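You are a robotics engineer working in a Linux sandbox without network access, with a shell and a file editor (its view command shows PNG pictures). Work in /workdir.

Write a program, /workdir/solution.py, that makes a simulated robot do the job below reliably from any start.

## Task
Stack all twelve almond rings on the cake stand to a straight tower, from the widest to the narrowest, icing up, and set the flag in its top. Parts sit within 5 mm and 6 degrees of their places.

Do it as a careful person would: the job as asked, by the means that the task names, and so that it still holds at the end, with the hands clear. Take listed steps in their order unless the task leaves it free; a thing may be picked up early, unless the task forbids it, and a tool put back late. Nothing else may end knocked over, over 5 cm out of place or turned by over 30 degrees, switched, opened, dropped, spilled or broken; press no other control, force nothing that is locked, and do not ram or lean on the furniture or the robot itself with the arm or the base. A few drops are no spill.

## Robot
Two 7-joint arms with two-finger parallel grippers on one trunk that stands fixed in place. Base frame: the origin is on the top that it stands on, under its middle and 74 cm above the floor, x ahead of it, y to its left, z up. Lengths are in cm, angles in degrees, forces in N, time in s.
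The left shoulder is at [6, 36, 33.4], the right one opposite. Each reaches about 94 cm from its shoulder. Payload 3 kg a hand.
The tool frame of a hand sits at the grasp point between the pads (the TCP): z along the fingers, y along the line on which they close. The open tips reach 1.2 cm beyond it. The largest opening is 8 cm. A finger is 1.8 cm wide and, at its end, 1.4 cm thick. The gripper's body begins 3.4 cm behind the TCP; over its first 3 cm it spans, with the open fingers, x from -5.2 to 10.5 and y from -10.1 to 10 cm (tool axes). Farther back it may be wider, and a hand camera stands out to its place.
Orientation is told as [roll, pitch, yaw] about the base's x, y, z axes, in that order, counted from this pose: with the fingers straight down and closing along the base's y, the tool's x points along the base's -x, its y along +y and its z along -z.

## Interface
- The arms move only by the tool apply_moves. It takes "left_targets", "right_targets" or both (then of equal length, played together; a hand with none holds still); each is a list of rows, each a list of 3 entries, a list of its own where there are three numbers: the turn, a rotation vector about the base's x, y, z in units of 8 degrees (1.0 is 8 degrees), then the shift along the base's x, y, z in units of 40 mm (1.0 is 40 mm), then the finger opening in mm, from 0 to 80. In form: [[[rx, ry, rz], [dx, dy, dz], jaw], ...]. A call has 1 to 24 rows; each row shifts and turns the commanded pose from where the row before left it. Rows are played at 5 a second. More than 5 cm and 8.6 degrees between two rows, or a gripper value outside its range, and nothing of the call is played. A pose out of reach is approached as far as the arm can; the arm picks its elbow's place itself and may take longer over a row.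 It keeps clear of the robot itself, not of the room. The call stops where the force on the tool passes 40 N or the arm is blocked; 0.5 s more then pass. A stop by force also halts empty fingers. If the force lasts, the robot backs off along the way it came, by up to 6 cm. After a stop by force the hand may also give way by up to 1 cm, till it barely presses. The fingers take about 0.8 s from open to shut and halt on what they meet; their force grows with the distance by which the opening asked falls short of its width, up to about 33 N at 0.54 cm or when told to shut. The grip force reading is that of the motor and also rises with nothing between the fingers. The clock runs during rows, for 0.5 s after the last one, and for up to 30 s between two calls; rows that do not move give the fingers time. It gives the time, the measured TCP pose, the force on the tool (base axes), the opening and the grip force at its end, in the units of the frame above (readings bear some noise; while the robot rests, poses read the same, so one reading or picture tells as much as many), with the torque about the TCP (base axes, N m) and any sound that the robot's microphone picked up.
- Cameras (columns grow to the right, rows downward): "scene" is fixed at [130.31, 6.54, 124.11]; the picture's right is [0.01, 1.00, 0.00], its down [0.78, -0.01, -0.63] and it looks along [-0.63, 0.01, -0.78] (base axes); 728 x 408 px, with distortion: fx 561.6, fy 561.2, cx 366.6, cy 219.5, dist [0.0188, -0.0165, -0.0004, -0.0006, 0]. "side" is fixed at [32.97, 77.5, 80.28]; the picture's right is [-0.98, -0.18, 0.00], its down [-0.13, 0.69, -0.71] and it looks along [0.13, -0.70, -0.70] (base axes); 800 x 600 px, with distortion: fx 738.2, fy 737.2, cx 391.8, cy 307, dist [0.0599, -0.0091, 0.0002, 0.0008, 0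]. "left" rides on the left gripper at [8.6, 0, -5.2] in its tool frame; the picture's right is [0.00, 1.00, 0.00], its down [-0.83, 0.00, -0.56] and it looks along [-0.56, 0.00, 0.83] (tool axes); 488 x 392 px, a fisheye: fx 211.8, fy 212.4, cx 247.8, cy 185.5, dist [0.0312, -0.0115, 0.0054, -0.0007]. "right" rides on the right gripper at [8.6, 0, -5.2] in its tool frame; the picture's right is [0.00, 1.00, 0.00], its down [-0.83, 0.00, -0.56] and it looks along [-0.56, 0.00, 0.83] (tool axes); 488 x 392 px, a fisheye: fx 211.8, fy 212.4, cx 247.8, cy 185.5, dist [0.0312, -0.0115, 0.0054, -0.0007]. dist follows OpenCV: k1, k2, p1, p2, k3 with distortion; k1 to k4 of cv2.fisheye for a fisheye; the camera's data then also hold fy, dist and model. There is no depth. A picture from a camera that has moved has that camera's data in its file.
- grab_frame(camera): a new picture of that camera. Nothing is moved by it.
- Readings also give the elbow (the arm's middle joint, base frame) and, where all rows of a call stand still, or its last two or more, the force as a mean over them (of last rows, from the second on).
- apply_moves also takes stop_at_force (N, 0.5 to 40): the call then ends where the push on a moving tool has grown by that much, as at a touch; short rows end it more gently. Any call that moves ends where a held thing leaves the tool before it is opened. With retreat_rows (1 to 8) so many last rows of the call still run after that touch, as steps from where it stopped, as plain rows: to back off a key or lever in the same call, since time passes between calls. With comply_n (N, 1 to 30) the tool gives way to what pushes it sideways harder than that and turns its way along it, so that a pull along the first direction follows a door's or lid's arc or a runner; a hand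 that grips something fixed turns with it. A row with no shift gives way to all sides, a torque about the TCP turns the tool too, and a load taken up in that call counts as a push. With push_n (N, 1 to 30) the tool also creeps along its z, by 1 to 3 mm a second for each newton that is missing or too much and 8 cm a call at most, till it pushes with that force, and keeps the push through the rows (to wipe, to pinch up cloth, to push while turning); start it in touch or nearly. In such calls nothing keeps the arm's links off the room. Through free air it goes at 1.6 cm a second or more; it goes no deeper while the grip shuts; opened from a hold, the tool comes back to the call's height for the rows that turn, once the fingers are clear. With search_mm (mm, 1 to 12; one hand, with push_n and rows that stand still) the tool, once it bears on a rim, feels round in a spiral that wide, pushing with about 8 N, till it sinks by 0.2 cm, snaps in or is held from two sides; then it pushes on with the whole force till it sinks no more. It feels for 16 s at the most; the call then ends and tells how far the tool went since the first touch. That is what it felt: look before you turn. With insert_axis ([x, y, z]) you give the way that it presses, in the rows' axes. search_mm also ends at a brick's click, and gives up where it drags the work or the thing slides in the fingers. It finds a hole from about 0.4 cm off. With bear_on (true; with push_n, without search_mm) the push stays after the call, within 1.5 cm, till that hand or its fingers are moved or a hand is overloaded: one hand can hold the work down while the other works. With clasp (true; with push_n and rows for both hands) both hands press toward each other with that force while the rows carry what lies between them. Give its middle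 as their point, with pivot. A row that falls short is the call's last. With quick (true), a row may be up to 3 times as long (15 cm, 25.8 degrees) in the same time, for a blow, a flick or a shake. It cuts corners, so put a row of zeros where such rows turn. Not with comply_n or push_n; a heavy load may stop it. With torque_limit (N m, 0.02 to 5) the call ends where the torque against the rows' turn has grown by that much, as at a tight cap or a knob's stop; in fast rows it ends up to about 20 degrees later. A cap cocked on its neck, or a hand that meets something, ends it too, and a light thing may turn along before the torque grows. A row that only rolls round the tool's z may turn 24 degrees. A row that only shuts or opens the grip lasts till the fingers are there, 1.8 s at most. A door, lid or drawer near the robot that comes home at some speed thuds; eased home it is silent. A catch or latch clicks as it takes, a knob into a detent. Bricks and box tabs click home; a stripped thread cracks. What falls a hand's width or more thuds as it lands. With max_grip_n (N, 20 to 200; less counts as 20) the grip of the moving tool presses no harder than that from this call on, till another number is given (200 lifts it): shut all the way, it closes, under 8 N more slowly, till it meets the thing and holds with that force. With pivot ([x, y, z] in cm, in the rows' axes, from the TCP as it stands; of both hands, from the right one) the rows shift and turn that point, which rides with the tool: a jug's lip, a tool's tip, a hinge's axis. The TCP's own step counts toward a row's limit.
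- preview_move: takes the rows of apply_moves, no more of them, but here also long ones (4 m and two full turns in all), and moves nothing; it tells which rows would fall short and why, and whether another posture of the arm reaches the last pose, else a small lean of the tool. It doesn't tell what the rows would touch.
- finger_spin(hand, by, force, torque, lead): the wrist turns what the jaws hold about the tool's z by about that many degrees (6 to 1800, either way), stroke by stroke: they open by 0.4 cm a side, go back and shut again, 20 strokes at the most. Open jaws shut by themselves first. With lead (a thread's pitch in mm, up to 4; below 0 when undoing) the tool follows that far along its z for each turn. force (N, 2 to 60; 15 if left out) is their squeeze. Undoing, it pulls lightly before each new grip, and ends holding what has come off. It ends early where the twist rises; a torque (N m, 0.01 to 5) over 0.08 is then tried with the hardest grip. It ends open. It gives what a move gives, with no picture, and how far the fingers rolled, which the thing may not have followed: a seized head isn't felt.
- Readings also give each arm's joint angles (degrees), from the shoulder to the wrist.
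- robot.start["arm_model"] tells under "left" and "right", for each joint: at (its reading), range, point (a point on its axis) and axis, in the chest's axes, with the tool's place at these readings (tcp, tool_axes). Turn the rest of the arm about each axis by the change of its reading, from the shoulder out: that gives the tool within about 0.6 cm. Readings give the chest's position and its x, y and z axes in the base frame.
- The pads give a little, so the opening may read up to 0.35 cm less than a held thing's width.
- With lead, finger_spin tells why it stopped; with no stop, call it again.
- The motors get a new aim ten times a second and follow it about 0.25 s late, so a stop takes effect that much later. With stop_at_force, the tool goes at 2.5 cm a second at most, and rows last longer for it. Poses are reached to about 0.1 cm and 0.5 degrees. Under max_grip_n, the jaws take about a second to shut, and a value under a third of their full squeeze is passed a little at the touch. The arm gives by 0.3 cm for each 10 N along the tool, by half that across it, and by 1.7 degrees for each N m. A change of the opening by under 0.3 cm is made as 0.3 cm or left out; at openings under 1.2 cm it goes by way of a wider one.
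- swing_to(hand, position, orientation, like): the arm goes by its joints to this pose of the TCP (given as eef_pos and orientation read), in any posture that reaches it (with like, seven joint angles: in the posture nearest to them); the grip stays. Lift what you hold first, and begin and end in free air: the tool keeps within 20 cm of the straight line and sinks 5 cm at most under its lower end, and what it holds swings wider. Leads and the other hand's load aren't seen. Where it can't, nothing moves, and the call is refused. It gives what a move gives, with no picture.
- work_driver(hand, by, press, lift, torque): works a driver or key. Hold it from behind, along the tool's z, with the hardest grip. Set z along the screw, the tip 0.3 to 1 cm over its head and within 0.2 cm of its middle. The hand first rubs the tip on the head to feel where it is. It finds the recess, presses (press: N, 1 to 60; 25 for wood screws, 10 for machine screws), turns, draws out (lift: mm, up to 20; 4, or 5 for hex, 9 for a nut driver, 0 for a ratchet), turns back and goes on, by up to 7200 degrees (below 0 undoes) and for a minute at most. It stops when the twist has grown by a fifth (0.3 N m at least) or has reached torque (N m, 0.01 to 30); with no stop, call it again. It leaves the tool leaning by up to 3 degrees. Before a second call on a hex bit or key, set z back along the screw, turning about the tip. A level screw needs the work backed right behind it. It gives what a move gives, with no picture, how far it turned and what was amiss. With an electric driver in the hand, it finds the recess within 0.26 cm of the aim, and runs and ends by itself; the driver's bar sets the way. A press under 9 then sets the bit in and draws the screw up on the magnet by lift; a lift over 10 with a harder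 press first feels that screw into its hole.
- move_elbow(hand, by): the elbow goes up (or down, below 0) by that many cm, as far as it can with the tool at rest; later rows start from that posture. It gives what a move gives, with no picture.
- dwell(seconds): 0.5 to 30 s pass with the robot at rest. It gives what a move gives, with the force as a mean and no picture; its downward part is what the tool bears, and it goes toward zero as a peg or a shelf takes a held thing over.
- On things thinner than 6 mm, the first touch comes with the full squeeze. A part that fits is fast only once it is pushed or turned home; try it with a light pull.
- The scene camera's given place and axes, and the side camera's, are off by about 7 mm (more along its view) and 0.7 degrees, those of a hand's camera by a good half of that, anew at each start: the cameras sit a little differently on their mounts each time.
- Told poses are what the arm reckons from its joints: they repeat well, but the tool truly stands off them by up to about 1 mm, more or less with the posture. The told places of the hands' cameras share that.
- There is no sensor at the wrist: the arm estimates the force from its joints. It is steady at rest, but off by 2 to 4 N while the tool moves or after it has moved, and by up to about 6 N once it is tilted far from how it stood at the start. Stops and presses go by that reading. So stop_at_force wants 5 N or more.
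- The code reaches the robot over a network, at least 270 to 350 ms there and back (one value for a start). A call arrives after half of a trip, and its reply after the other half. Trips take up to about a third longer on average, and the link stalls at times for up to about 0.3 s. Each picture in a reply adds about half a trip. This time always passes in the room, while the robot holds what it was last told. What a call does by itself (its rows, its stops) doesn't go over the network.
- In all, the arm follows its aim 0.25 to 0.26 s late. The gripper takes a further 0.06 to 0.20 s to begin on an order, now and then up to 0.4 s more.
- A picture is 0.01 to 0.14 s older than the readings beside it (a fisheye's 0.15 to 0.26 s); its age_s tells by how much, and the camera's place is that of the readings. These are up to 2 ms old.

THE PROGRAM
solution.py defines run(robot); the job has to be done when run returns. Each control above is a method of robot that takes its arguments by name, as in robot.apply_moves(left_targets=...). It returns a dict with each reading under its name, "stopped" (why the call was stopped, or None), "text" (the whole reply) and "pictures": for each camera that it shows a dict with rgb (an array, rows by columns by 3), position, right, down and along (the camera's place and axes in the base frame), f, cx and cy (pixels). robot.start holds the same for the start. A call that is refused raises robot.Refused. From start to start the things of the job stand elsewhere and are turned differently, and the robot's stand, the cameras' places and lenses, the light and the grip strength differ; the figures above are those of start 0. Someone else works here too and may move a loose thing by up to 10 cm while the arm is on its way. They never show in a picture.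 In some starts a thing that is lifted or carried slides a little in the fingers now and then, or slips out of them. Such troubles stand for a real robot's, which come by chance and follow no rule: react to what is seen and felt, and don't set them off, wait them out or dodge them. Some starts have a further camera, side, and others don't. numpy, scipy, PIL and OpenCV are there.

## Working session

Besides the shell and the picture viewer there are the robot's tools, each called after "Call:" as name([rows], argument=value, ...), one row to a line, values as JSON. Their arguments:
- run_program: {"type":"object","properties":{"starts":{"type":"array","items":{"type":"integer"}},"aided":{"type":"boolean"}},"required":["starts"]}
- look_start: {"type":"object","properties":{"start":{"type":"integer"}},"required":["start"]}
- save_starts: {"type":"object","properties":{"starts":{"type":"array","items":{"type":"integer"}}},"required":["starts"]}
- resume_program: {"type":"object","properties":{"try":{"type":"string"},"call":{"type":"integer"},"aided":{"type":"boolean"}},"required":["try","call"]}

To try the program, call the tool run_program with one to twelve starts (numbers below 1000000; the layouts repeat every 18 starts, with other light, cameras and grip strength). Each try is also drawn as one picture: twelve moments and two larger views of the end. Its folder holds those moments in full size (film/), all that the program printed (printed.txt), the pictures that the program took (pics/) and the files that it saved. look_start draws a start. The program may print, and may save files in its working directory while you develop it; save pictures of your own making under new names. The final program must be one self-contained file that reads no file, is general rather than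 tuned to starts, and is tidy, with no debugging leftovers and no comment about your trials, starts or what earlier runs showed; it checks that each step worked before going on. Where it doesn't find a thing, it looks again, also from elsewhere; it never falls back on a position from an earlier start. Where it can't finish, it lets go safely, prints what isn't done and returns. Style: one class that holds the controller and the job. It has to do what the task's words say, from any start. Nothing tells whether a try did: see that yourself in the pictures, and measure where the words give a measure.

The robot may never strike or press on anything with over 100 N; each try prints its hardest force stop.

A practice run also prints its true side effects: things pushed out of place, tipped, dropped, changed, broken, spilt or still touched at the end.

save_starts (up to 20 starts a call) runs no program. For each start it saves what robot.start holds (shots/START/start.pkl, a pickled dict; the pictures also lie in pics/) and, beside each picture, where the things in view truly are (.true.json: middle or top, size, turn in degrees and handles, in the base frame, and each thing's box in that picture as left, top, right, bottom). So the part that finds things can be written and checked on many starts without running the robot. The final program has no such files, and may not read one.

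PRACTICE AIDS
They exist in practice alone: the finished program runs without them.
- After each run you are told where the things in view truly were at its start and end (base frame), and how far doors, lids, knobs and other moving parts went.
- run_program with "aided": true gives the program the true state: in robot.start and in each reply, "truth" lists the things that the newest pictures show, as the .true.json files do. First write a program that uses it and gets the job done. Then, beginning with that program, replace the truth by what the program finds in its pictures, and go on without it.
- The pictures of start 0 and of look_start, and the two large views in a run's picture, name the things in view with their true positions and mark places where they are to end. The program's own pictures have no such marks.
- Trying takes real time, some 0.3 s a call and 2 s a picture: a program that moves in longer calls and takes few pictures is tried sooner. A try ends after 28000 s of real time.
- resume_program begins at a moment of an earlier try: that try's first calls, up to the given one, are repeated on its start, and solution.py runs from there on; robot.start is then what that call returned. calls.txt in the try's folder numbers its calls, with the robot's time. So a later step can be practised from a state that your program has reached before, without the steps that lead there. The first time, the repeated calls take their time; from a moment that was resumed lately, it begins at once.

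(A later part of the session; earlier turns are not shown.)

```bash
cd /workdir; cat dev/p1_vision.py
```

```text
"""Stacks twelve almond rings on the cake stand and sets the flag in the top.

All things are measured with a hand camera: a ring by its zigzag of icing, the
stand by its two blue circles, the flag by its marzipan foot and its cross.
Lengths are in cm and angles in degrees; a pose is a 4 x 4 matrix in the base frame.
"""
from contextlib import suppress
from functools import lru_cache
from itertools import product
from types import SimpleNamespace

import cv2
import numpy as np
from scipy.ndimage import maximum_filter1d
from scipy.spatial.transform import Rotation

# Rings. The frame of a ring lies in its middle, with z toward the icing.
DIAMETERS = [round(14.0 - 0.8 * k, 1) for k in range(12)]
RING_HEIGHT = 1.3
WALL = 1.6
TRAY_FLOOR = 0.4
TRAY_RIM = 1.3
ICING_PITCH = 1.85
# Half a tooth of icing, from its inner tip outward: radius from the ring's edge, and height.
ICING_RADIUS = [-1.07, -0.975, -0.62, -0.235, 0.0, 0.02, 0.0]
ICING_HEIGHT = [0.655, 0.655, 0.655, 0.54, 0.23, -0.2, -0.35]
TOOTH_SAMPLES = 12

# Cake stand. Its frame lies in the middle of its top.
STAND_RADIUS = 9.5
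STAND_TOP = 3.4
STAND_CIRCLES = (7.41, 9.01)
STAND = "stand"

# Flag. Its frame lies in the middle of the marzipan, with z up the stick and x along the cloth.
MARZIPAN_RADIUS = 1.56
MARZIPAN_HALF_HEIGHT = 1.1
MARZIPAN_ROUNDING = 0.62
PEG_TIP = 1.57
PEG_SINKS = 1.0
STICK_TOP = 6.03
STICK_WIDTH = 0.25
CLOTH_X = (0.15, 4.9)
CLOTH_Z = (2.8, 5.75)
FLAG_HEIGHT = TRAY_FLOOR + PEG_TIP
FLAG = "flag"

# Hand, in the tool frame.
TOOL_DOWN = np.diag([-1.0, 1.0, -1.0])
FINGER_TIP = 1.2
FINGER_HALF_WIDTH = 0.9
FINGER_THICKNESS = 1.4
PALM = -3.4
CAMERA = np.array([8.6, 0.0, -5.2])
CAMERA_AXIS = np.array([-0.56, 0.0, 0.83])
SIDES = ("left", "right")

# Handling.
WIDEST_HELD_OUTSIDE = 7.6
GRIP_FORCE = 12.0
GRIP_RANGE = (5.0, 18.0)
PINCH_FORCE = 1.2
FLAG_OPENING = 2.6
PAD_STIFFNESS = 60.0
TIP_ROOM = 0.2
HOVER = 1.5
OVERLOOK = 9.0
SIDE_ROOM = 2.5
HEAD_ROOM = 1.3
PLACE_TOLERANCE = 0.33
MOST_TRIES = 8

# Scores from which a thing counts as seen.
RING_CLEAR = 0.85
RING_SEEN = 0.7
RING_FOLLOWED = 0.62
STAND_SEEN = 0.7
STAND_FOLLOWED = 0.5
CLOTH_SEEN = 0.12

MAP_CELL = 0.125
UP = np.array([0.0, 0.0, 1.0])


# ---------------------------------------------------------------- geometry

def turn(vector):
    """Rotation matrix of a rotation vector in degrees."""
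    return Rotation.from_rotvec(vector, degrees=True).as_matrix()


def turn_between(start, end):
    """Rotation vector in degrees that takes one rotation matrix to another."""
    return Rotation.from_matrix(end @ start.T).as_rotvec(degrees=True)


def frame(position=(0, 0, 0), rotation=np.eye(3)):
    pose = np.eye(4)
    pose[:3, :3], pose[:3, 3] = rotation, position
    return pose


def shifted(pose, shift):
    return frame(pose[:3, 3] + shift, pose[:3, :3])


def backed(pose, distance):
    """A tool pose drawn back along its fingers."""
    return pose @ frame(-UP * distance)


def tipped(pose, angles):
    """The pose tipped by each of these angles, toward all sides."""
    return [pose @ frame(rotation=turn(heading(direction) * angle))
            for angle in angles for direction in np.arange(0, 360, 600 / max(angle, 1))]


def placed(pose, points):
    return points @ pose[:3, :3].T + pose[:3, 3]


def heading(angle):
    """Level unit vectors at these angles from the x axis."""
    angle = np.radians(angle)
    return np.stack([np.cos(angle), np.sin(angle), np.zeros_like(angle)], -1)


def bearing(vector):
    return np.degrees(np.arctan2(vector[1], vector[0]))


def wrapped(angle):
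    return (angle + 180) % 360 - 180


def unit(vectors):
    return vectors / (np.linalg.norm(vectors, axis=-1, keepdims=True) + 1e-12)


def tilt_of(pose):
    return np.degrees(np.arccos(np.clip(pose[2, 2], -1, 1)))


def levelled(pose):
    """The pose with its z axis turned upright by the shortest way."""
    return frame(pose[:3, 3], turn(unit(np.cross(pose[:3, 2], UP)) * tilt_of(pose)) @ pose[:3, :3])


def level_distance(a, b):
    return np.linalg.norm(a[:2, 3] - b[:2, 3])


def grid(*values):
    return np.array(list(product(*values)), float)


# ---------------------------------------------------------------- pictures

def blurred(image, sigma):
    return cv2.GaussianBlur(image, (0, 0), sigma)


def make_view(picture, tool, opening):
    """A hand camera's picture with maps of its white lines on brown, its blue lines on white and its colours."""
    red, green, blue = (picture["rgb"][..., k].astype(np.float32) for k in range(3))
    disc = cv2.getStructuringElement(cv2.MORPH_ELLIPSE, (9, 9))
    light = blurred(red, 3) + 15
    warmth = blurred((red - blue) / (red + 10), 0.7)
    brown = np.clip((cv2.morphologyEx(warmth, cv2.MORPH_CLOSE, disc) - 0.05) / 0.15, 0, 1)
    white = np.clip((0.45 - cv2.morphologyEx(warmth, cv2.MORPH_CLOSE, disc)) / 0.15, 0, 1)
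    pale = (blue - 0.4 * red) / 0.6
    icing = 2 * brown * (blurred(pale, 0.8) - blurred(pale, 2)) / light
    circles = 2 * white * (blurred(red, 2.5) - blurred(red, 1)) / light
    red, green, blue = (blurred(channel, 0.7) for channel in (red, green, blue))
    total = red + green + blue + 20
    rosiness = red + blue - 2 * green
    pink = (rosiness > 0.11 * total) & (blue - green > -0.05 * total) & (red > blue)
    pink &= rosiness > 0.5 * cv2.dilate(rosiness * pink, np.ones((7, 7)))
    view = SimpleNamespace(
        told_centre=np.array(picture["position"], float),
        told_axes=np.array([picture["right"], picture["down"], picture["along"]], float),
        focal=np.array([picture["f"], picture["fy"]]), middle=np.array([picture["cx"], picture["cy"]]),
        distortion=np.array(picture["dist"], float), size=np.array(red.shape[::-1]), tool=tool, opening=opening,
        icing=icing, circles=circles, red=red,
        pink=cv2.morphologyEx(pink.astype(np.uint8), cv2.MORPH_OPEN, np.ones((3, 3))),
        blueness=(blue - red) / total, yellowness=(2 * green - red - blue) / total)
    return mounted(view, np.zeros(6))


def mounted(view, mount):
    """Corrects a view for how the camera sits on its mount (a turn and a shift in its own axes)."""
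    view.centre = view.told_centre + mount[3:] @ view.told_axes
    view.axes = turn(mount[:3]).T @ view.told_axes
    return view


def project(view, points):
    local = (points - view.centre) @ view.axes.T
    off_axis = np.hypot(local[..., 0], local[..., 1]) + 1e-9
    angle = np.minimum(np.arctan2(off_axis, local[..., 2]), 1.6)
    bent = angle * np.polyval(np.r_[view.distortion[::-1], 1], angle ** 2)
    return local[..., :2] * (bent / off_axis)[..., None] * view.focal + view.middle


def ray(view, pixel):
    plane = (np.asarray(pixel, float) - view.middle) / view.focal
    bent = angle = np.linalg.norm(plane)
    for _ in range(6):
        angle = bent / np.polyval(np.r_[view.distortion[::-1], 1], angle ** 2)
    return np.r_[unit(plane) * np.sin(angle), np.cos(angle)] @ view.axes


def lookup(image, pixels):
    """Interpolated values of an image at a two-dimensional array of pixels."""
    return cv2.remap(image, pixels.astype(np.float32), None, cv2.INTER_LINEAR)


def in_picture(view, pixels, border=4):
    inside = ((pixels >= border) & (pixels < view.size - border)).all(-1)
    return inside & (np.linalg.norm(pixels - view.middle, axis=-1) < 0.485 * view.size[0] - border)


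def in_sight(view, points, screens=()):
    """Which points show in the picture, hidden neither by the hand nor by the (diameter, pose) rings."""
    seen = in_picture(view, project(view, points))
    to_tool = np.linalg.inv(view.tool)
    eye = placed(to_tool, view.centre)
    sight = placed(to_tool, points) - eye + 1e-9
    half = view.opening / 2
    boxes = [((-6, -10.5, -15), (2.4, 10.5, PALM + 0.2))]
    for side in (-1, 1):
        boxes.append(((-1, side * (half - 0.05), -1.2), (1, side * (half + 1.55), 1.3)))
        boxes.append(((-1.2, side * (half + 0.5), PALM), (1.2, side * (half + 2.9), -0.6)))
    for box in boxes:
        cuts = (np.array(box)[:, None] - eye) / sight
        enter, leave = cuts.min(0).max(-1), cuts.max(0).min(-1)
        seen &= (enter > leave) | (enter > 1) | (leave < 0)
    for diameter, pose in screens:
        to_ring = np.linalg.inv(pose)
        eye = placed(to_ring, view.centre)
        sight = placed(to_ring, points) - eye
        for height in (-0.45, 0.0, 0.5):
            share = (height - eye[2]) / (sight[:, 2] + 1e-9)
            radius = np.linalg.norm(eye[:2] + share[:, None] * sight[:, :2], axis=1)
            seen &= (share < 0) | (share > 1) | (abs(radius - (diameter - WALL) / 2) > WALL / 2 + 0.05)
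    return seen


def plane_map(view, image, plane, half_span):
    """The image as it looks on a square of the plane's x and y; nil where that is out of the picture."""
    steps = np.arange(-round(half_span / MAP_CELL), round(half_span / MAP_CELL) + 1) * MAP_CELL
    x, y = np.meshgrid(steps, steps)
    pixels = project(view, placed(plane, np.stack([x, y, np.zeros_like(x)], -1)))
    return lookup(image, pixels) * in_picture(view, pixels), steps


# ---------------------------------------------------------------- line patterns: icing and circles

def teeth_of(diameter):
    return round(np.pi * diameter / ICING_PITCH)


@lru_cache(None)
def icing_pattern(diameter):
    """Points along a ring's icing, with the points halfway between its lines as 'blank'."""
    teeth = teeth_of(diameter)
    knots = np.linspace(0, 0.5, len(ICING_RADIUS))

    def curve(phase):
        fold = abs(phase % 1 - 0.5)
        radius = diameter / 2 + np.interp(fold, knots, ICING_RADIUS)
        return radius[:, None] * heading(phase * 360 / teeth) + np.interp(fold, knots, ICING_HEIGHT)[:, None] * UP

    phase = (np.arange(teeth * TOOTH_SAMPLES) + 0.5) / TOOTH_SAMPLES
    points = curve(phase)
    outward = heading(phase * 360 / teeth)
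    normals = unit(points - outward * (diameter - WALL) / 2 + points[:, 2:] * UP)
    gap = np.where(abs(phase % 1 - 0.5) < 0.25, np.round(phase), np.floor(phase) + 0.5)
    blank = np.linalg.norm(points[:, :2], axis=1)[:, None] * heading(gap * 360 / teeth) + points[:, 2:] * UP
    return SimpleNamespace(image="icing", points=points, tangents=unit(curve(phase + 0.01) - points),
                           normals=normals, blank=blank, group=np.floor(phase).astype(int))


@lru_cache(None)
def stand_pattern():
    angles = np.tile(np.arange(0.0, 360, 3), 2)
    radii = np.repeat(STAND_CIRCLES, len(angles) // 2)[:, None]
    return SimpleNamespace(image="circles", points=radii * heading(angles), tangents=heading(angles + 90),
                           normals=np.tile(UP, (len(angles), 1)), blank=np.mean(STAND_CIRCLES) * heading(angles),
                           group=(angles // 15).astype(int))


def facing(view, pattern, pose, screens):
    points = placed(pose, pattern.points)
    toward = (unit(view.centre - points) * (pattern.normals @ pose[:3, :3].T)).sum(1)
    return np.flatnonzero((toward > 0.25) & in_sight(view, points, screens))


def trace(view, pattern, pose, reach, screens=()):
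    """Looks across the pattern's lines for their crests: the points that found one, its pixel and direction."""
    index = facing(view, pattern, pose, screens)
    if not len(index):
        return np.zeros((0, 3)), np.zeros((0, 2)), np.zeros((0, 2))
    points = placed(pose, pattern.points[index])
    pixels = project(view, points)
    across = unit(project(view, points + 0.02 * pattern.tangents[index] @ pose[:3, :3].T) - pixels)[:, ::-1] * [1, -1]
    offsets = np.arange(-reach, reach + 0.1, 0.5)
    profile = lookup(getattr(view, pattern.image), pixels[:, None] + offsets[:, None] * across[:, None])
    crest = np.argmax(profile * (1 - 0.3 * (offsets / reach) ** 2), 1).clip(1, len(offsets) - 2)
    before, top, after = (profile[np.arange(len(index)), crest + k] for k in (-1, 0, 1))
    bend = np.maximum(2 * top - before - after, 1e-6)
    found = (top > 0.07) & (abs(after - before) < 3 * bend)
    pixels += (offsets[crest] + 0.25 * (after - before) / bend)[:, None] * across
    return pattern.points[index][found], pixels[found], across[found]


def misfit(view, points, pixels, across):
    """Distances in pixels of points from their crests, and how they change as the points move."""
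    now = project(view, points)
    slopes = [((project(view, points + 1e-3 * axis) - now) * across).sum(1) * 1e3 for axis in np.eye(3)]
    return ((now - pixels) * across).sum(1), np.stack(slopes, 1)


def motion_slopes(slopes, levers, rotation):
    """Slopes for a turn in degrees and a shift, both in the axes of the given rotation."""
    return np.hstack([np.radians(np.cross(levers, slopes)) @ rotation, slopes @ rotation])


def robust_step(errors, slopes, drift, spread, scale):
    """Least-squares step that discounts stray errors and keeps the drift within its spread."""
    step = np.zeros(len(spread))
    stiffness = (0.7 / np.asarray(spread)) ** 2
    for _ in range(4):
        weighted = slopes.T / (1 + ((errors + slopes @ step) / scale) ** 2)
        step = -np.linalg.solve(weighted @ slopes + np.diag(stiffness), weighted @ errors + stiffness * drift)
    return step


def fit_pose(view, pattern, guess, spread, screens=()):
    """Moves a pose till the pattern's lines lie on their crests in the picture."""
    pose = guess
    for reach in (4, 3, 2, 1.5, 1.5):
        local, pixels, across = trace(view, pattern, pose, reach, screens)
        if len(local) < 12:
            break
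        points = placed(pose, local)
        errors, slopes = misfit(view, points, pixels, across)
        moved = np.linalg.inv(guess) @ pose
        drift = np.r_[turn_between(np.eye(3), moved[:3, :3]), moved[:3, 3]]
        step = robust_step(errors, motion_slopes(slopes, points - pose[:3, 3], pose[:3, :3]), drift, spread, reach / 3)
        pose = pose @ frame(step[3:], turn(step[:3]))
    return pose


def match(view, pattern, pose, screens=(), least_shown=0.2):
    """The share of the pattern's lines that stands out, from -1 to 1; nil where too little of it is in sight."""
    index = facing(view, pattern, pose, screens)
    groups = np.bincount(pattern.group[index], minlength=pattern.group.max() + 1) >= 4
    if groups.sum() < max(3, least_shown * len(groups)):
        return 0.0
    pixels = project(view, placed(pose, np.stack([pattern.points[index], pattern.blank[index]])))
    line, blank = lookup(getattr(view, pattern.image), pixels)
    return float(np.clip((line - blank) / 0.04, -1, 1).mean())


def closeness(view, pattern, pose, screens=()):
    """The share of the pattern's points in sight that lie right on a crest."""
    local, pixels, across = trace(view, pattern, pose, 2, screens)
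    points = placed(pose, local)
    errors = ((project(view, points) - pixels) * across).sum(1)
    close = abs(errors) < 0.5 + 0.03 * view.focal[0] / np.linalg.norm(points - view.centre, axis=1)
    return close.sum() / max(len(facing(view, pattern, pose, screens)), 1)


def peaks(response, steps, count, border):
    """The strongest local maxima of a map that keep a distance from its border, as (size, x, y, value)."""
    within = abs(steps) <= steps[-1] - border
    size = (abs(response) * within * within[:, None]).astype(np.float32)
    rows, columns = np.nonzero((size >= cv2.dilate(size, np.ones((9, 9)))) & (size > 0))
    order = np.argsort(-size[rows, columns])[:count]
    return [(size[r, c], steps[c], steps[r], response[r, c]) for r, c in zip(rows[order], columns[order])]


def polar_cells(radius):
    steps = np.arange(-round(radius / MAP_CELL), round(radius / MAP_CELL) + 1) * MAP_CELL
    return np.hypot(steps, steps[:, None]), np.arctan2(steps[:, None], steps)


def correlate(image, kernel):
    kernel = (kernel / abs(kernel).sum()).astype(np.float32)
    return cv2.filter2D(image.astype(np.float32), -1, kernel, borderType=cv2.BORDER_CONSTANT)


def ring_guesses(icing_map, steps, plane, diameter, count):
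    """Poses on a plane where the icing has this ring's number of teeth, as (strength, pose)."""
    teeth = teeth_of(diameter)
    radius, angle = polar_cells(diameter / 2)
    inward = radius - diameter / 2
    weight = np.cos(np.interp(inward, ICING_RADIUS[:5], np.arange(5) * np.pi / 6)) * (inward > -1.2) * (inward < -0.1)
    response = (correlate(icing_map, weight * np.cos(teeth * angle))
                + 1j * correlate(icing_map, weight * np.sin(teeth * angle)))
    return [(size, plane @ frame((x, y, -ICING_HEIGHT[0]), turn(UP * np.angle(-value, deg=True) / teeth)))
            for size, x, y, value in peaks(response, steps, count, diameter / 2)]


def fit_ring(view, diameter, guess, screens=(), least_shown=0.2):
    """How well a ring matches near a guess, and its pose."""
    pattern = icing_pattern(diameter)
    pose = fit_pose(view, pattern, guess, (15, 15, 20, 2, 2, 1), screens)
    score = match(view, pattern, pose, screens, least_shown)
    return (score + closeness(view, pattern, pose, screens)) / 2 if score > 0 else 0.0, pose


def refit_ring(view, diameter, guess, screens=(), least_shown=0.2):
    """Like fit_ring, but starts again from nudged poses while the match is poor."""
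    best = fit_ring(view, diameter, guess, screens, least_shown)
    for nudge in np.random.default_rng(0).normal(size=(24, 6)):
        if best[0] > RING_CLEAR:
            break
        nudged = best[1] @ frame(0.12 * nudge[:3], turn(1.5 * nudge[3:]))
        best = max(best, fit_ring(view, diameter, nudged, screens, least_shown), key=lambda fit: fit[0])
    return best


def find_ring(view, diameter, around, span, screens=(), least_shown=0.2):
    """Searches for a ring within a span of each of the given poses, in their planes."""
    guesses = []
    for pose in around:
        plane = pose @ frame(UP * ICING_HEIGHT[0])
        guesses += ring_guesses(*plane_map(view, view.icing, plane, diameter / 2 + span), plane, diameter, 2)
    guesses.sort(key=lambda guess: -guess[0])
    fits = [fit_ring(view, diameter, pose, screens, least_shown) for _, pose in guesses[:30]]
    fits.sort(key=lambda fit: -fit[0])
    fits = [refit_ring(view, diameter, pose, screens, least_shown) for _, pose in fits[:3]]
    return max(fits, key=lambda fit: fit[0], default=(0.0, around[0]))


def resting_poses(diameter, near, floor):
    """Poses in which a ring can rest on a floor near a point, level or leaning on something."""
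    return [shifted(pose, (x, y, floor + RING_HEIGHT / 2 + diameter / 2 * np.sin(np.radians(tilt_of(pose)))))
            for x, y in grid((-7, 0, 7), (-7, 0, 7)) for pose in tipped(frame((*near[:2], 0)), (0, 12, 24, 36, 48))]


def fit_stand(view, guess, screens=(), height_spread=0.005):
    pose = fit_pose(view, stand_pattern(), guess, (0.001, 0.001, 0.001, 2, 2, height_spread), screens)
    return match(view, stand_pattern(), pose, screens), pose


def find_stand(view, middle, span):
    """Searches for the stand at three heights, since a camera that isn't yet checked sees it too high or low."""
    radius, _ = polar_cells(STAND_RADIUS)
    lines, gap = (sum(np.exp(-((radius - r) / 0.2) ** 2) for r in radii)
                  for radii in (STAND_CIRCLES, [np.mean(STAND_CIRCLES)]))
    fits = []
    for height in (0, -0.8, 0.8):
        plane = frame((middle[0], middle[1], STAND_TOP + height))
        circle_map, steps = plane_map(view, view.circles, plane, span + STAND_RADIUS)
        response = np.maximum(correlate(circle_map, lines - 2 * gap), 0)
        fits += [fit_stand(view, shifted(plane, (x, y, 0)), height_spread=1)
                 for _, x, y, _ in peaks(response, steps, 3, STAND_RADIUS)]
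    return max(fits, key=lambda fit: fit[0], default=(0.0, None))


def fit_mount(mount, bodies, sightings):
    """Camera mount that makes (view, body, traced lines) sightings of the bodies agree with one another."""
    bodies = list(bodies)
    spread = np.r_[[1.0] * 3, [0.7] * 3, np.tile((3, 3, 20, 2, 2, 1), len(bodies))]
    for scale in (6, 3, 1, 0.6, 0.5):
        errors, slopes = [], []
        for view, body, (local, pixels, across) in sightings:
            points = placed(bodies[body], local)
            error, slope = misfit(mounted(view, mount), points, pixels, across)
            row = np.zeros((len(error), len(spread)))
            row[:, :6] = -motion_slopes(slope, points - view.centre, view.told_axes.T)
            row[:, 6 + 6 * body:12 + 6 * body] = motion_slopes(slope, points - bodies[body][:3, 3], bodies[body][:3, :3])
            errors.append(error)
            slopes.append(row)
        drift = np.r_[mount, np.zeros(len(spread) - 6)]
        step = robust_step(np.concatenate(errors), np.vstack(slopes), drift, spread, scale).reshape(-1, 6)
        mount = mount + step[0]
        bodies = [pose @ frame(move[3:], turn(move[:3])) for pose, move in zip(bodies, step[1:])]
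    return mount, bodies, float(np.median(abs(np.concatenate(errors))))


# ---------------------------------------------------------------- the flag

OUTLINE_DIRECTIONS = heading(np.arange(0.0, 360, 15))[:, :2]


@lru_cache(None)
def marzipan_surface():
    arc = heading(np.arange(-90.0, 91, 15) + 1e-6)
    radius = MARZIPAN_RADIUS - MARZIPAN_ROUNDING * (1 - arc[:, 0])
    height = np.sign(arc[:, 1]) * (MARZIPAN_HALF_HEIGHT - MARZIPAN_ROUNDING) + MARZIPAN_ROUNDING * arc[:, 1]
    return (radius[:, None, None] * heading(np.arange(0.0, 360, 10)) + height[:, None, None] * UP).reshape(-1, 3)


def pink_blobs(view):
    """Round pink patches that lie wholly in the picture, as (rough middle in space, outline)."""
    count, labels = cv2.connectedComponents(cv2.dilate(view.pink, np.ones((11, 11))))
    blobs = []
    for label in range(1, count):
        pixels = np.argwhere(labels * view.pink == label)[:, ::-1]
        if len(pixels) < 60 or not in_picture(view, pixels, 2).all():
            continue
        outline = (pixels @ OUTLINE_DIRECTIONS.T).max(0) + 0.3
        widths = outline[:12] + outline[12:]
        if widths.min() < 0.6 * widths.max() or len(pixels) < 0.55 * widths.mean() ** 2:
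            continue
        middle = OUTLINE_DIRECTIONS.T @ outline / 12
        rims = [ray(view, middle + direction * widths[k % 12] / 2) for k, direction in enumerate(OUTLINE_DIRECTIONS)]
        sine = np.linalg.norm(np.cross(rims, ray(view, middle)), axis=1).mean()
        blobs.append((view.centre + ray(view, middle) * MARZIPAN_RADIUS / sine, outline))
    return blobs


def fit_marzipan(outlines, guess, spread):
    """Shifts the flag's pose till the marzipan has these (view, outline); also gives the error in pixels."""
    def errors_at(pose):
        points = placed(pose, marzipan_surface())
        return np.concatenate([(project(view, points) @ OUTLINE_DIRECTIONS.T).max(0) - outline
                               for view, outline in outlines])

    pose = guess
    for scale in (8, 3, 1, 0.7, 0.7):
        errors = errors_at(pose)
        slopes = np.stack([(errors_at(shifted(pose, 0.01 * axis)) - errors) / 0.01 for axis in np.eye(3)], 1)
        pose = shifted(pose, robust_step(errors, slopes, pose[:3, 3] - guess[:3, 3], spread, scale))
    return pose, float(np.median(abs(errors_at(pose))))


@lru_cache(None)
def cloth_points():
    """Points on the blue fields of the cloth, on its yellow cross and just outside it."""
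    def on_cloth(shares):
        return np.stack([CLOTH_X[0] + shares[:, 0] * np.ptp(CLOTH_X), np.zeros(len(shares)),
                         CLOTH_Z[0] + shares[:, 1] * np.ptp(CLOTH_Z)], 1)

    fields = grid((0.05, 0.25, 0.5, 0.72, 0.95), (0.08, 0.31, 0.69, 0.92))
    cross = np.vstack([grid((0.1, 0.6, 0.9), [0.5]), grid([0.375], (0.15, 0.5, 0.85))])
    outside = np.vstack([grid((0.1, 0.6, 0.9), (-0.15, 1.15)), grid((-0.13, 1.1), (0.2, 0.8))])
    return on_cloth(fields), on_cloth(cross), on_cloth(outside)


def cloth_scores(views, position, rotations):
    """How like the flag's cloth the pictures look for each of these rotations, from about 0 to 1."""
    scores = np.zeros(len(rotations))
    for view in views:
        blue = np.clip((view.blueness + 0.02) / 0.14, 0, 1)
        yellow = np.clip(view.yellowness / 0.1, 0, 1)
        fields, cross, outside = (project(view, position + np.einsum("rij,pj->rpi", rotations, points))
                                  for points in cloth_points())
        scores += (lookup(blue, fields).mean(1) + 0.5 * lookup(yellow - blue, cross).mean(1)
                   - 0.5 * lookup(blue, outside).mean(1))
    return scores / (1.5 * len(views))


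def fit_cloth(views, position, upright):
    """The flag's rotation about its marzipan, among upright ones or all, and its score."""
    if upright:
        rotations = turn(np.arange(0.0, 360)[:, None] * UP)
    else:
        rotations = Rotation.random(30000, random_state=0).as_matrix()
    scores = cloth_scores(views, position, rotations)
    for step in () if upright else (4, 2, 1):
        nudges = turn(grid(*[np.arange(-2, 3) * step] * 3))
        rotations = (nudges[:, None] @ rotations[np.argsort(-scores)[:12]]).reshape(-1, 3, 3)
        scores = cloth_scores(views, position, rotations)
    return rotations[np.argmax(scores)], float(scores.max())
```

```bash
cd /workdir; sed -n 1,400p dev/p2_job.py
```

```text
# ---------------------------------------------------------------- the hand and the room it needs

def hand_rotation(yaw, lean=0.0, roll=0.0):
    """Fingers down at this yaw; a lean above nil lifts the camera's side, a roll tips the hand sideways."""
    return turn(UP * yaw) @ turn((roll, lean, 0.0)) @ TOOL_DOWN


def hand_angles(rotation):
    """The yaw, lean and roll of a hand's rotation."""
    upright = levelled(frame(rotation=rotation @ TOOL_DOWN))[:3, :3]
    roll, lean, _ = turn_between(np.eye(3), upright.T @ rotation @ TOOL_DOWN)
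    return np.array([bearing(upright[:, 0]), lean, roll])


def finger_points(opening):
    faces = opening / 2 + np.array([0.0, FINGER_THICKNESS])
    tips = grid((-FINGER_HALF_WIDTH, 0, FINGER_HALF_WIDTH), np.r_[faces, -faces], [FINGER_TIP])
    return np.vstack([tips, grid((-1.2, 1.2), (-opening / 2 - 2.9, opening / 2 + 2.9), [-0.6])])


@lru_cache(None)
def body_points():
    """Points on the underside of the palm, the camera and the wrist."""
    palm = grid(np.arange(-4.5, 3.1, 1.5), np.linspace(-10, 10, 14), [PALM])
    camera = grid(np.arange(4.5, 10.6, 1.5), (-1.5, 0, 1.5), [PALM])
    return np.vstack([palm, camera, 8 * heading(np.arange(0.0, 360, 15)) - 13 * UP])


def ring_points(diameter):
    return diameter / 2 * heading(np.arange(0.0, 360, 15)) - RING_HEIGHT / 2 * UP


def flag_points():
    foot = MARZIPAN_RADIUS * heading(np.arange(0.0, 360, 45)) - MARZIPAN_HALF_HEIGHT * UP
    cloth = grid(np.linspace(0, CLOTH_X[1], 7), [0], CLOTH_Z)
    return np.vstack([foot, cloth, np.linspace(-PEG_TIP, STICK_TOP, 9)[:, None] * UP])


def ring_obstacle(diameter, pose):
    """An obstacle is an upright tube: x, y, the radius and half the thickness of its wall, and its top."""
    top = pose[2, 3] + RING_HEIGHT / 2 + diameter / 2 * np.sin(np.radians(max(0, tilt_of(pose) - 3)))
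    return pose[0, 3], pose[1, 3], (diameter - WALL) / 2, WALL / 2, top


def gaps(poses, points, obstacles):
    """How far each point of a body lies beside each obstacle and above it, in each of the body's poses."""
    world = np.einsum("nij,pj->npi", poses[:, :3, :3], points) + poses[:, None, :3, 3]
    radius = np.hypot(world[..., :1] - obstacles[:, 0], world[..., 1:2] - obstacles[:, 1])
    return abs(radius - obstacles[:, 2]) - obstacles[:, 3], world[..., 2:] - obstacles[:, 4]


def clearance(poses, points, obstacles):
    return np.maximum(*gaps(poses, points, obstacles)).min((1, 2))


def tightness(room, least, ample):
    """A cost that is nil for ample room and grows to 1 at the least room; less is ruled out."""
    return np.where(room < least, np.inf, np.clip((ample - room) / (ample - least), 0, 1) ** 2)


def held_width(diameter):
    """The opening at which the pads touch a ring: round its outside if it is small, else across its wall."""
    return diameter - 0.04 if diameter <= WIDEST_HELD_OUTSIDE else WALL + 0.02


def ring_grips(diameter):
    """Ways to take a ring, as tool poses in its frame."""
    poses = []
    radii = [0] if diameter <= WIDEST_HELD_OUTSIDE else np.array([-1, 1]) * (diameter - WALL - 0.08) / 2
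    for yaw, lean in product(np.arange(0.0, 360, 10), (-14, -7, 0, 14, 28, 42)):
        rotation = hand_rotation(yaw, lean)
        height = TIP_ROOM - RING_HEIGHT / 2 - (finger_points(0)[:12] @ rotation[2]).min()
        poses += [frame(heading(yaw + 90) * radius + UP * height, rotation) for radius in radii]
    return np.array(poses)


def ring_openings(diameter):
    """Choices of (opening, least room beside the fingers, cost) for going down on a ring."""
    width = held_width(diameter)
    if diameter <= WIDEST_HELD_OUTSIDE:
        return [(min(8.0, width + 1.3), 0.1, 0.0), (min(8.0, width + 0.45), 0.0, 1.5)]
    return [(width + 0.8, 0.1, 0.0), (width + 0.17, -0.2, 3.0)]


def flag_grips():
    """Ways to take the flag by its stick, as tool poses in its frame."""
    return np.array([frame(UP * 4.2, hand_rotation(yaw, lean)) for yaw in (0, 180) for lean in (0, 14)])


def rim_risk(view, poses, opening, diameter, ring):
    """From 0 to 1, how likely the fingers outside a ring are to land on the dark rim of its tray."""
    faces = opening / 2 + np.arange(0.3, 2.2, 0.3)
    points = np.einsum("nij,pj->npi", poses[:, :3, :3], grid((-1.2, 0, 1.2), np.r_[faces, -faces], [0.9]))
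    points += poses[:, None, :3, 3]
    outside = np.linalg.norm(points[..., :2] - ring[:2, 3], axis=-1) > diameter / 2 + 0.6
    seen = in_sight(view, points.reshape(-1, 3), [(diameter, ring)]).reshape(outside.shape) & outside
    if not seen.any():
        return np.zeros(len(poses))
    brightness = lookup(view.red, project(view, points))
    darkest = np.where(seen, brightness / np.percentile(brightness[seen], 75), 1).min(1)
    unseen = 1 - seen.sum(1) / np.maximum(outside.sum(1), 1)
    return np.maximum(np.clip((0.65 - darkest) / 0.25, 0, 1), 0.4 * unseen)


# ---------------------------------------------------------------- the job

def label(name):
    return f"{name} cm ring" if name in DIAMETERS else name


class Setback(Exception):
    """A step didn't work; the job goes on from what is seen next."""


class CakeBuilder:
    """Controls the arm that works, keeps track of where the things are, and does the job."""

    def __init__(self, robot):
        self.robot = robot
        self.reading = robot.start
        self.side = None
        self.aim = None
        self.opening = None
        self.mounts = {side: np.zeros(6) for side in SIDES}
        self.view = None
        self.stand = None
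        self.tower = []
        self.loose = {}
        self.last_seen = {}
        self.flag = None
        self.flag_is_set = False
        self.snags = []
        self.load = None
        self.tries = 0

    # ------------------------------------------------------------ arm

    def use(self, side):
        self.side = side
        self.aim, self.opening = self.tool(), min(self.read("width"), 8.0)

    def read(self, name):
        return self.reading[f"{self.side}_{name}"]

    def tool(self):
        rotation = Rotation.from_euler("xyz", self.read("orientation"), degrees=True)
        return frame(self.read("eef_pos"), rotation.as_matrix() @ TOOL_DOWN)

    def shoulder(self, side=None):
        return np.array(self.robot.start["arm_model"][side or self.side]["point"][0]) * (1, 1, 0)

    def easy_yaw(self, position):
        """The yaw at which the wrist is amid its range, with the hand at this position."""
        arm = self.robot.start["arm_model"][self.side]
        return bearing(position - self.shoulder()) + np.sign(arm["axis"][6][2]) * np.mean(arm["range"][6])

    def twist(self, pose):
        return wrapped(hand_angles(pose[:3, :3])[0] - self.easy_yaw(pose[:3, 3]))

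    def crowding(self, poses):
        """By how much the wrist and the palm are too near the feet of the arms and of the trunk."""
        other = SIDES[1 - SIDES.index(self.side)]
        feet = np.array([(*self.shoulder()[:2], 0, 14, 99), (*self.shoulder(other)[:2], 0, 0, 99), (0, 0, 0, -6, 99)])
        wrist = gaps(poses, np.array([-25 * UP]), feet)[0].min((1, 2))
        palm = gaps(poses, body_points()[:-24], feet)[0].min((1, 2))
        return np.maximum(0, 23 - wrist) + 3 * np.maximum(0, 12.5 - palm)

    def strain(self, poses):
        """A cost for tool poses that twist the wrist far, lean the hand or crowd the robot itself."""
        costs = [(self.twist(pose) / 100) ** 4 + (180 - tilt_of(pose)) / 7 for pose in poses]
        return costs + self.crowding(poses)

    def effort(self, poses):
        """The strain of tool poses, with a cost for the turn that leads there."""
        turning = np.array([abs(self.twist(pose) - self.twist(self.tool())) for pose in poses]) / 90
        return self.strain(poses) + turning

    def rows(self, poses, pace=np.inf, turn_pace=np.inf):
        rows, last = [], self.aim
        for pose in poses:
            shift, rotation = pose[:3, 3] - last[:3, 3], turn_between(last[:3, :3], pose[:3, :3])
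            count = int(max(np.linalg.norm(shift) / pace, np.linalg.norm(rotation) / turn_pace)) + 1
            rows += count * [[list(rotation / count / 8), list(shift / count / 4), 10 * self.opening]]
            last = pose
        return rows

    def still(self, count):
        return count * [[[0, 0, 0], [0, 0, 0], 10 * self.opening]]

    def play(self, rows, **options):
        """Plays rows and checks that the tool followed. The aim is kept within the arm's own play of the tool."""
        position, rotation = self.aim[:3, 3], self.aim[:3, :3]
        for row in rows:
            position, rotation = position + 4 * np.array(row[1]), turn(8 * np.array(row[0])) @ rotation
        self.reading = self.robot.apply_moves(**{f"{self.side}_targets": rows}, **options)
        tool = self.tool()
        lag, turn_lag = position - tool[:3, 3], turn_between(tool[:3, :3], rotation)
        self.aim = frame(tool[:3, 3] + lag.clip(-0.06, 0.06), turn(turn_lag.clip(-0.3, 0.3)) @ tool[:3, :3])
        if self.reading["stopped"] or np.linalg.norm(lag) > 0.7:
            raise Setback(f"the move was cut short ({self.reading['stopped'] or 'out of reach'})")

    def move(self, *poses, pace=3.5, **options):
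        """Moves the tool through the poses in straight lines."""
        rows = self.rows(poses, pace, 8.0) + self.still(1)
        for first in range(0, len(rows), 24):
            self.play(rows[first:first + 24], **options)

    def rise(self, height, pace=3.5):
        self.move(shifted(self.aim, UP * height), pace=pace)

    def set_fingers(self, opening, wait=3):
        self.opening = float(np.clip(opening, 0, 8))
        self.play(self.still(wait), max_grip_n=20)
        return self.read("width"), self.read("finger_force")

    def obstacles(self, without=None):
        rings = self.tower + [(diameter, pose) for diameter, (_, pose) in self.loose.items()]
        tubes = [(0, 0, 0, 1000, 0), *self.snags, *(ring_obstacle(*ring) for ring in rings if ring[0] != without)]
        if self.stand is not None:
            tubes.append((*self.stand[:2, 3], 0, STAND_RADIUS, STAND_TOP))
        if self.flag is not None and without != FLAG:
            tubes += [(x, y, 0, 0.5, z + 0.2) for x, y, z in placed(self.flag.pose, flag_points())]
            tubes.append((*self.flag.pose[:2, 3], 0, MARZIPAN_RADIUS, self.flag.pose[2, 3] + MARZIPAN_HALF_HEIGHT))
            if self.flag.cloth_score < CLOTH_SEEN:
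                tubes.append((*self.flag.pose[:2, 3], 0, CLOTH_X[1], self.flag.pose[2, 3] + STICK_TOP))
        return np.array(tubes, float)

    def route(self, goal):
        """Poses from here to the goal, on an arc round the shoulder, that keep the hand and its load above all things."""
        def polar(pose):
            out = pose[:3, 3] - self.shoulder()
            return np.r_[np.hypot(*out[:2]), bearing(out), out[2], self.twist(pose), hand_angles(pose[:3, :3])[1:]]

        start = self.aim
        first, last = polar(start), polar(goal)
        count = int(max(level_distance(start, goal) / 2.6, np.linalg.norm((last - first)[3:]) / 6)) + 2
        poses = []
        for radius, angle, height, twist, lean, roll in np.linspace(first, last, count):
            position = self.shoulder() + radius * heading(angle) + height * UP
            poses.append(frame(position, hand_rotation(twist + self.easy_yaw(position), lean, roll)))
        poses = np.array(poses)
        points = [body_points(), finger_points(self.opening)]
        if self.load:
            points.append(placed(self.load.pose, self.load.points))
            poses[:, 2, 3] = min(start[2, 3], goal[2, 3])
        beside, above = gaps(poses, np.vstack(points), self.obstacles())
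        heights = poses[:, 2, 3] + np.where(beside < SIDE_ROOM, HEAD_ROOM - above, 0).max((1, 2)).clip(0)
        heights = np.r_[start[2, 3], maximum_filter1d(heights, 3), goal[2, 3]]
        heights = np.minimum(np.maximum.accumulate(heights[1:-1]), np.maximum.accumulate(heights[-2:0:-1])[::-1])
        poses[:, 2, 3] = heights
        if start[2, 3] > heights[0]:
            poses[0] = start
        return [*poses, goal]

    def in_reach(self, goal, *beyond):
        route = self.route(goal)
        rows = self.rows([*route[:-1:len(route) // 16 + 1], goal, *beyond])
        return "every row is in reach" in self.robot.preview_move(**{f"{self.side}_targets": rows})["text"]

    def travel(self, goal):
        self.move(*self.route(goal))

    def first_in_reach(self, costs, stations):
        """The index of the cheapest choice whose stations(index) the arm can reach; setbacks shuffle the costs."""
        costs = costs + 0.7 * self.tries * np.random.default_rng(self.tries).random(len(costs))
        for index in np.argsort(costs)[:120]:
            if np.isfinite(costs[index]) and self.in_reach(*stations(index)):
                return index
        raise Setback("no clear pose is in reach")

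    def take_arm(self, side):
        """Parks the other arm high up on its own side, out of the way."""
        self.use(SIDES[1 - SIDES.index(side)])
        outward = 15 * np.sign(self.shoulder()[1])
        self.travel(frame(self.shoulder() + 65 * heading(outward) + 35 * UP, hand_rotation(outward)))
        self.use(side)
        self.opening = 2.4

    # ------------------------------------------------------------ looking

    def look(self):
        picture = self.robot.grab_frame(camera=self.side)["pictures"][self.side]
        self.view = mounted(make_view(picture, self.tool(), self.read("width")), self.mounts[self.side])
        return self.view

    def look_down_at(self, point, height, twists=(0, -50, 50, -100, 100)):
        """Takes a picture from above a point, or from as near to there as the arm gets."""
        inward = unit((self.shoulder() + (30, 0, 0) - point) * (1, 1, 0))
        poses = []
        for offset, twist in product((0, 7, 14), twists):
            camera = np.r_[point[:2], height] + offset * inward
            rotation = hand_rotation(self.easy_yaw(camera) + twist, 20)
            poses.append(frame(camera - rotation @ CAMERA, rotation))
        poses = np.array(poses)
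        costs = np.arange(len(poses)) + 2 * self.crowding(poses) + tightness(self.hand_room(poses), 1.5, 2)
        self.travel(poses[self.first_in_reach(costs, lambda index: [poses[index]])])
        return self.look()

    def hand_room(self, poses):
        return clearance(poses, np.vstack([body_points(), finger_points(self.opening)]), self.obstacles())

    def note_rings(self, view, span):
        """Updates the loose rings from a picture."""
        plane = frame((*view.tool[:2, 3], TRAY_FLOOR + RING_HEIGHT))
        icing_map, steps = plane_map(view, view.icing, plane, span)
        sightings = []
        for diameter in DIAMETERS[len(self.tower):]:
            guesses = [pose for _, pose in ring_guesses(icing_map, steps, plane, diameter, 3)]
            if diameter in self.loose:
                pose = self.loose[diameter][1]
                near = np.linalg.norm(pose[:3, 3] - view.centre) < 28
                if near and in_sight(view, placed(pose, ring_points(diameter) + UP), self.tower).all():
                    del self.loose[diameter]
                    guesses.append(pose)
            for guess in guesses:
                score, pose = fit_ring(view, diameter, guess, self.tower, least_shown=0.75)
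                if score > 0.5 and np.linalg.norm(pose[:3, 3] - view.centre) < 24:
                    score, pose = refit_ring(view, diameter, pose, self.tower, least_shown=0.75)
                sightings.append((score, pose, diameter))
        for sighting in sorted(sightings, key=lambda sighting: -sighting[0]):
            self.note_ring(*sighting)

    def note_ring(self, score, pose, diameter):
        """Records a sighting unless a better one stands for that ring, or for one of a like size at that spot."""
        rivals = [other for other, (_, place) in self.loose.items()
                  if other == diameter or (abs(other - diameter) < 2 and level_distance(pose, place) < 2.5)]
        if score > max([RING_SEEN] + [self.loose[other][0] for other in rivals]):
            self.loose = {other: ring for other, ring in self.loose.items() if other not in rivals}
            self.loose[diameter] = score, pose
            self.last_seen[diameter] = pose[:3, 3]

    def note_fallen_ring(self, view, diameter, near):
        """Looks near a point for a ring that leans on other things or lies on them."""
        for floor in (TRAY_FLOOR, TRAY_FLOOR + RING_HEIGHT, STAND_TOP):
            if diameter not in self.loose:
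                score, pose = find_ring(view, diameter, resting_poses(diameter, near, floor), 4.5, self.tower, 0.5)
                if not self.tower or level_distance(pose, self.stand) > 2.5:
                    self.note_ring(score, pose, diameter)

    def note_flag(self, view):
        """Updates the flag from a picture that shows its marzipan at about the height of the trays."""
        for middle, outline in pink_blobs(view):
            distance = np.linalg.norm(middle - view.centre)
            if abs(middle[2] - FLAG_HEIGHT) > 0.15 * distance or distance > 45:
                continue
            pose, error = fit_marzipan([(view, outline)], frame((*middle[:2], FLAG_HEIGHT)), (9, 9, 0.01))
            rotation, score = fit_cloth([view], pose[:3, 3], upright=True)
            moved = self.flag is None or level_distance(pose, self.flag.pose) > 1.5
            if error < 2.5 and (moved or score > min(self.flag.cloth_score, 2 * CLOTH_SEEN)):
                self.flag = SimpleNamespace(pose=frame(pose[:3, 3], rotation), cloth_score=score)
                self.last_seen[FLAG] = pose[:3, 3]

    def note_all(self, view, span=34):
        self.note_rings(view, span)
        self.note_flag(view)
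        if self.stand is None:
            score, pose = find_stand(view, view.tool[:3, 3], span)
            if score > STAND_SEEN:
                self.stand = frame((*pose[:2, 3], STAND_TOP))
                self.last_seen[STAND] = pose[:3, 3]

    def knows(self, name):
        return {STAND: self.stand is not None, FLAG: self.flag is not None}.get(name, name in self.loose)

    def search(self, name):
        """Looks over the table for a thing, spot by spot outward from where it was last seen."""
        near = self.last_seen.get(name, self.last_seen.get(STAND, np.array([40.0, 0, 0])))
        spots = np.vstack([np.zeros((1, 3)), 22 * heading(np.arange(45.0, 360, 90)),
                           26 * heading(np.arange(0.0, 360, 90)), 44 * heading(np.arange(0.0, 360, 30))]) + near
        if name in self.last_seen:
            spots = np.insert(spots, 1, near + 9 * heading(np.arange(0.0, 360, 120)), axis=0)
        for spot in spots:
            if self.knows(name):
                return
            if spot[0] < 4 or min(np.linalg.norm((spot - self.shoulder(side))[:2]) for side in SIDES) < 10:
                continue
            with suppress(Setback):
                view = self.look_down_at(spot, 30 + RING_HEIGHT * max(0, len(self.tower) - 8))
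                self.note_all(view)
                if name in DIAMETERS and name in self.last_seen:
                    self.note_fallen_ring(view, name, spot)
        if not self.knows(name):
            self.tries += MOST_TRIES // 2
            raise Setback(f"the search for the {label(name)} found nothing")

    def nearer_arm(self):
        """The arm from which the farthest of the things seen so far is nearest."""
        places = self.last_seen.values()
        return min(SIDES, key=lambda side: max((np.linalg.norm(place - self.shoulder(side)) for place in places), default=0))

    def survey(self):
        """Finds the stand, the rings and the flag, and takes the arm that reaches them best."""
        for side in SIDES:
            self.use(side)
            self.note_all(self.look())
        self.take_arm(self.nearer_arm())
        for name in (STAND, DIAMETERS[0], FLAG):
            self.search(name)
```

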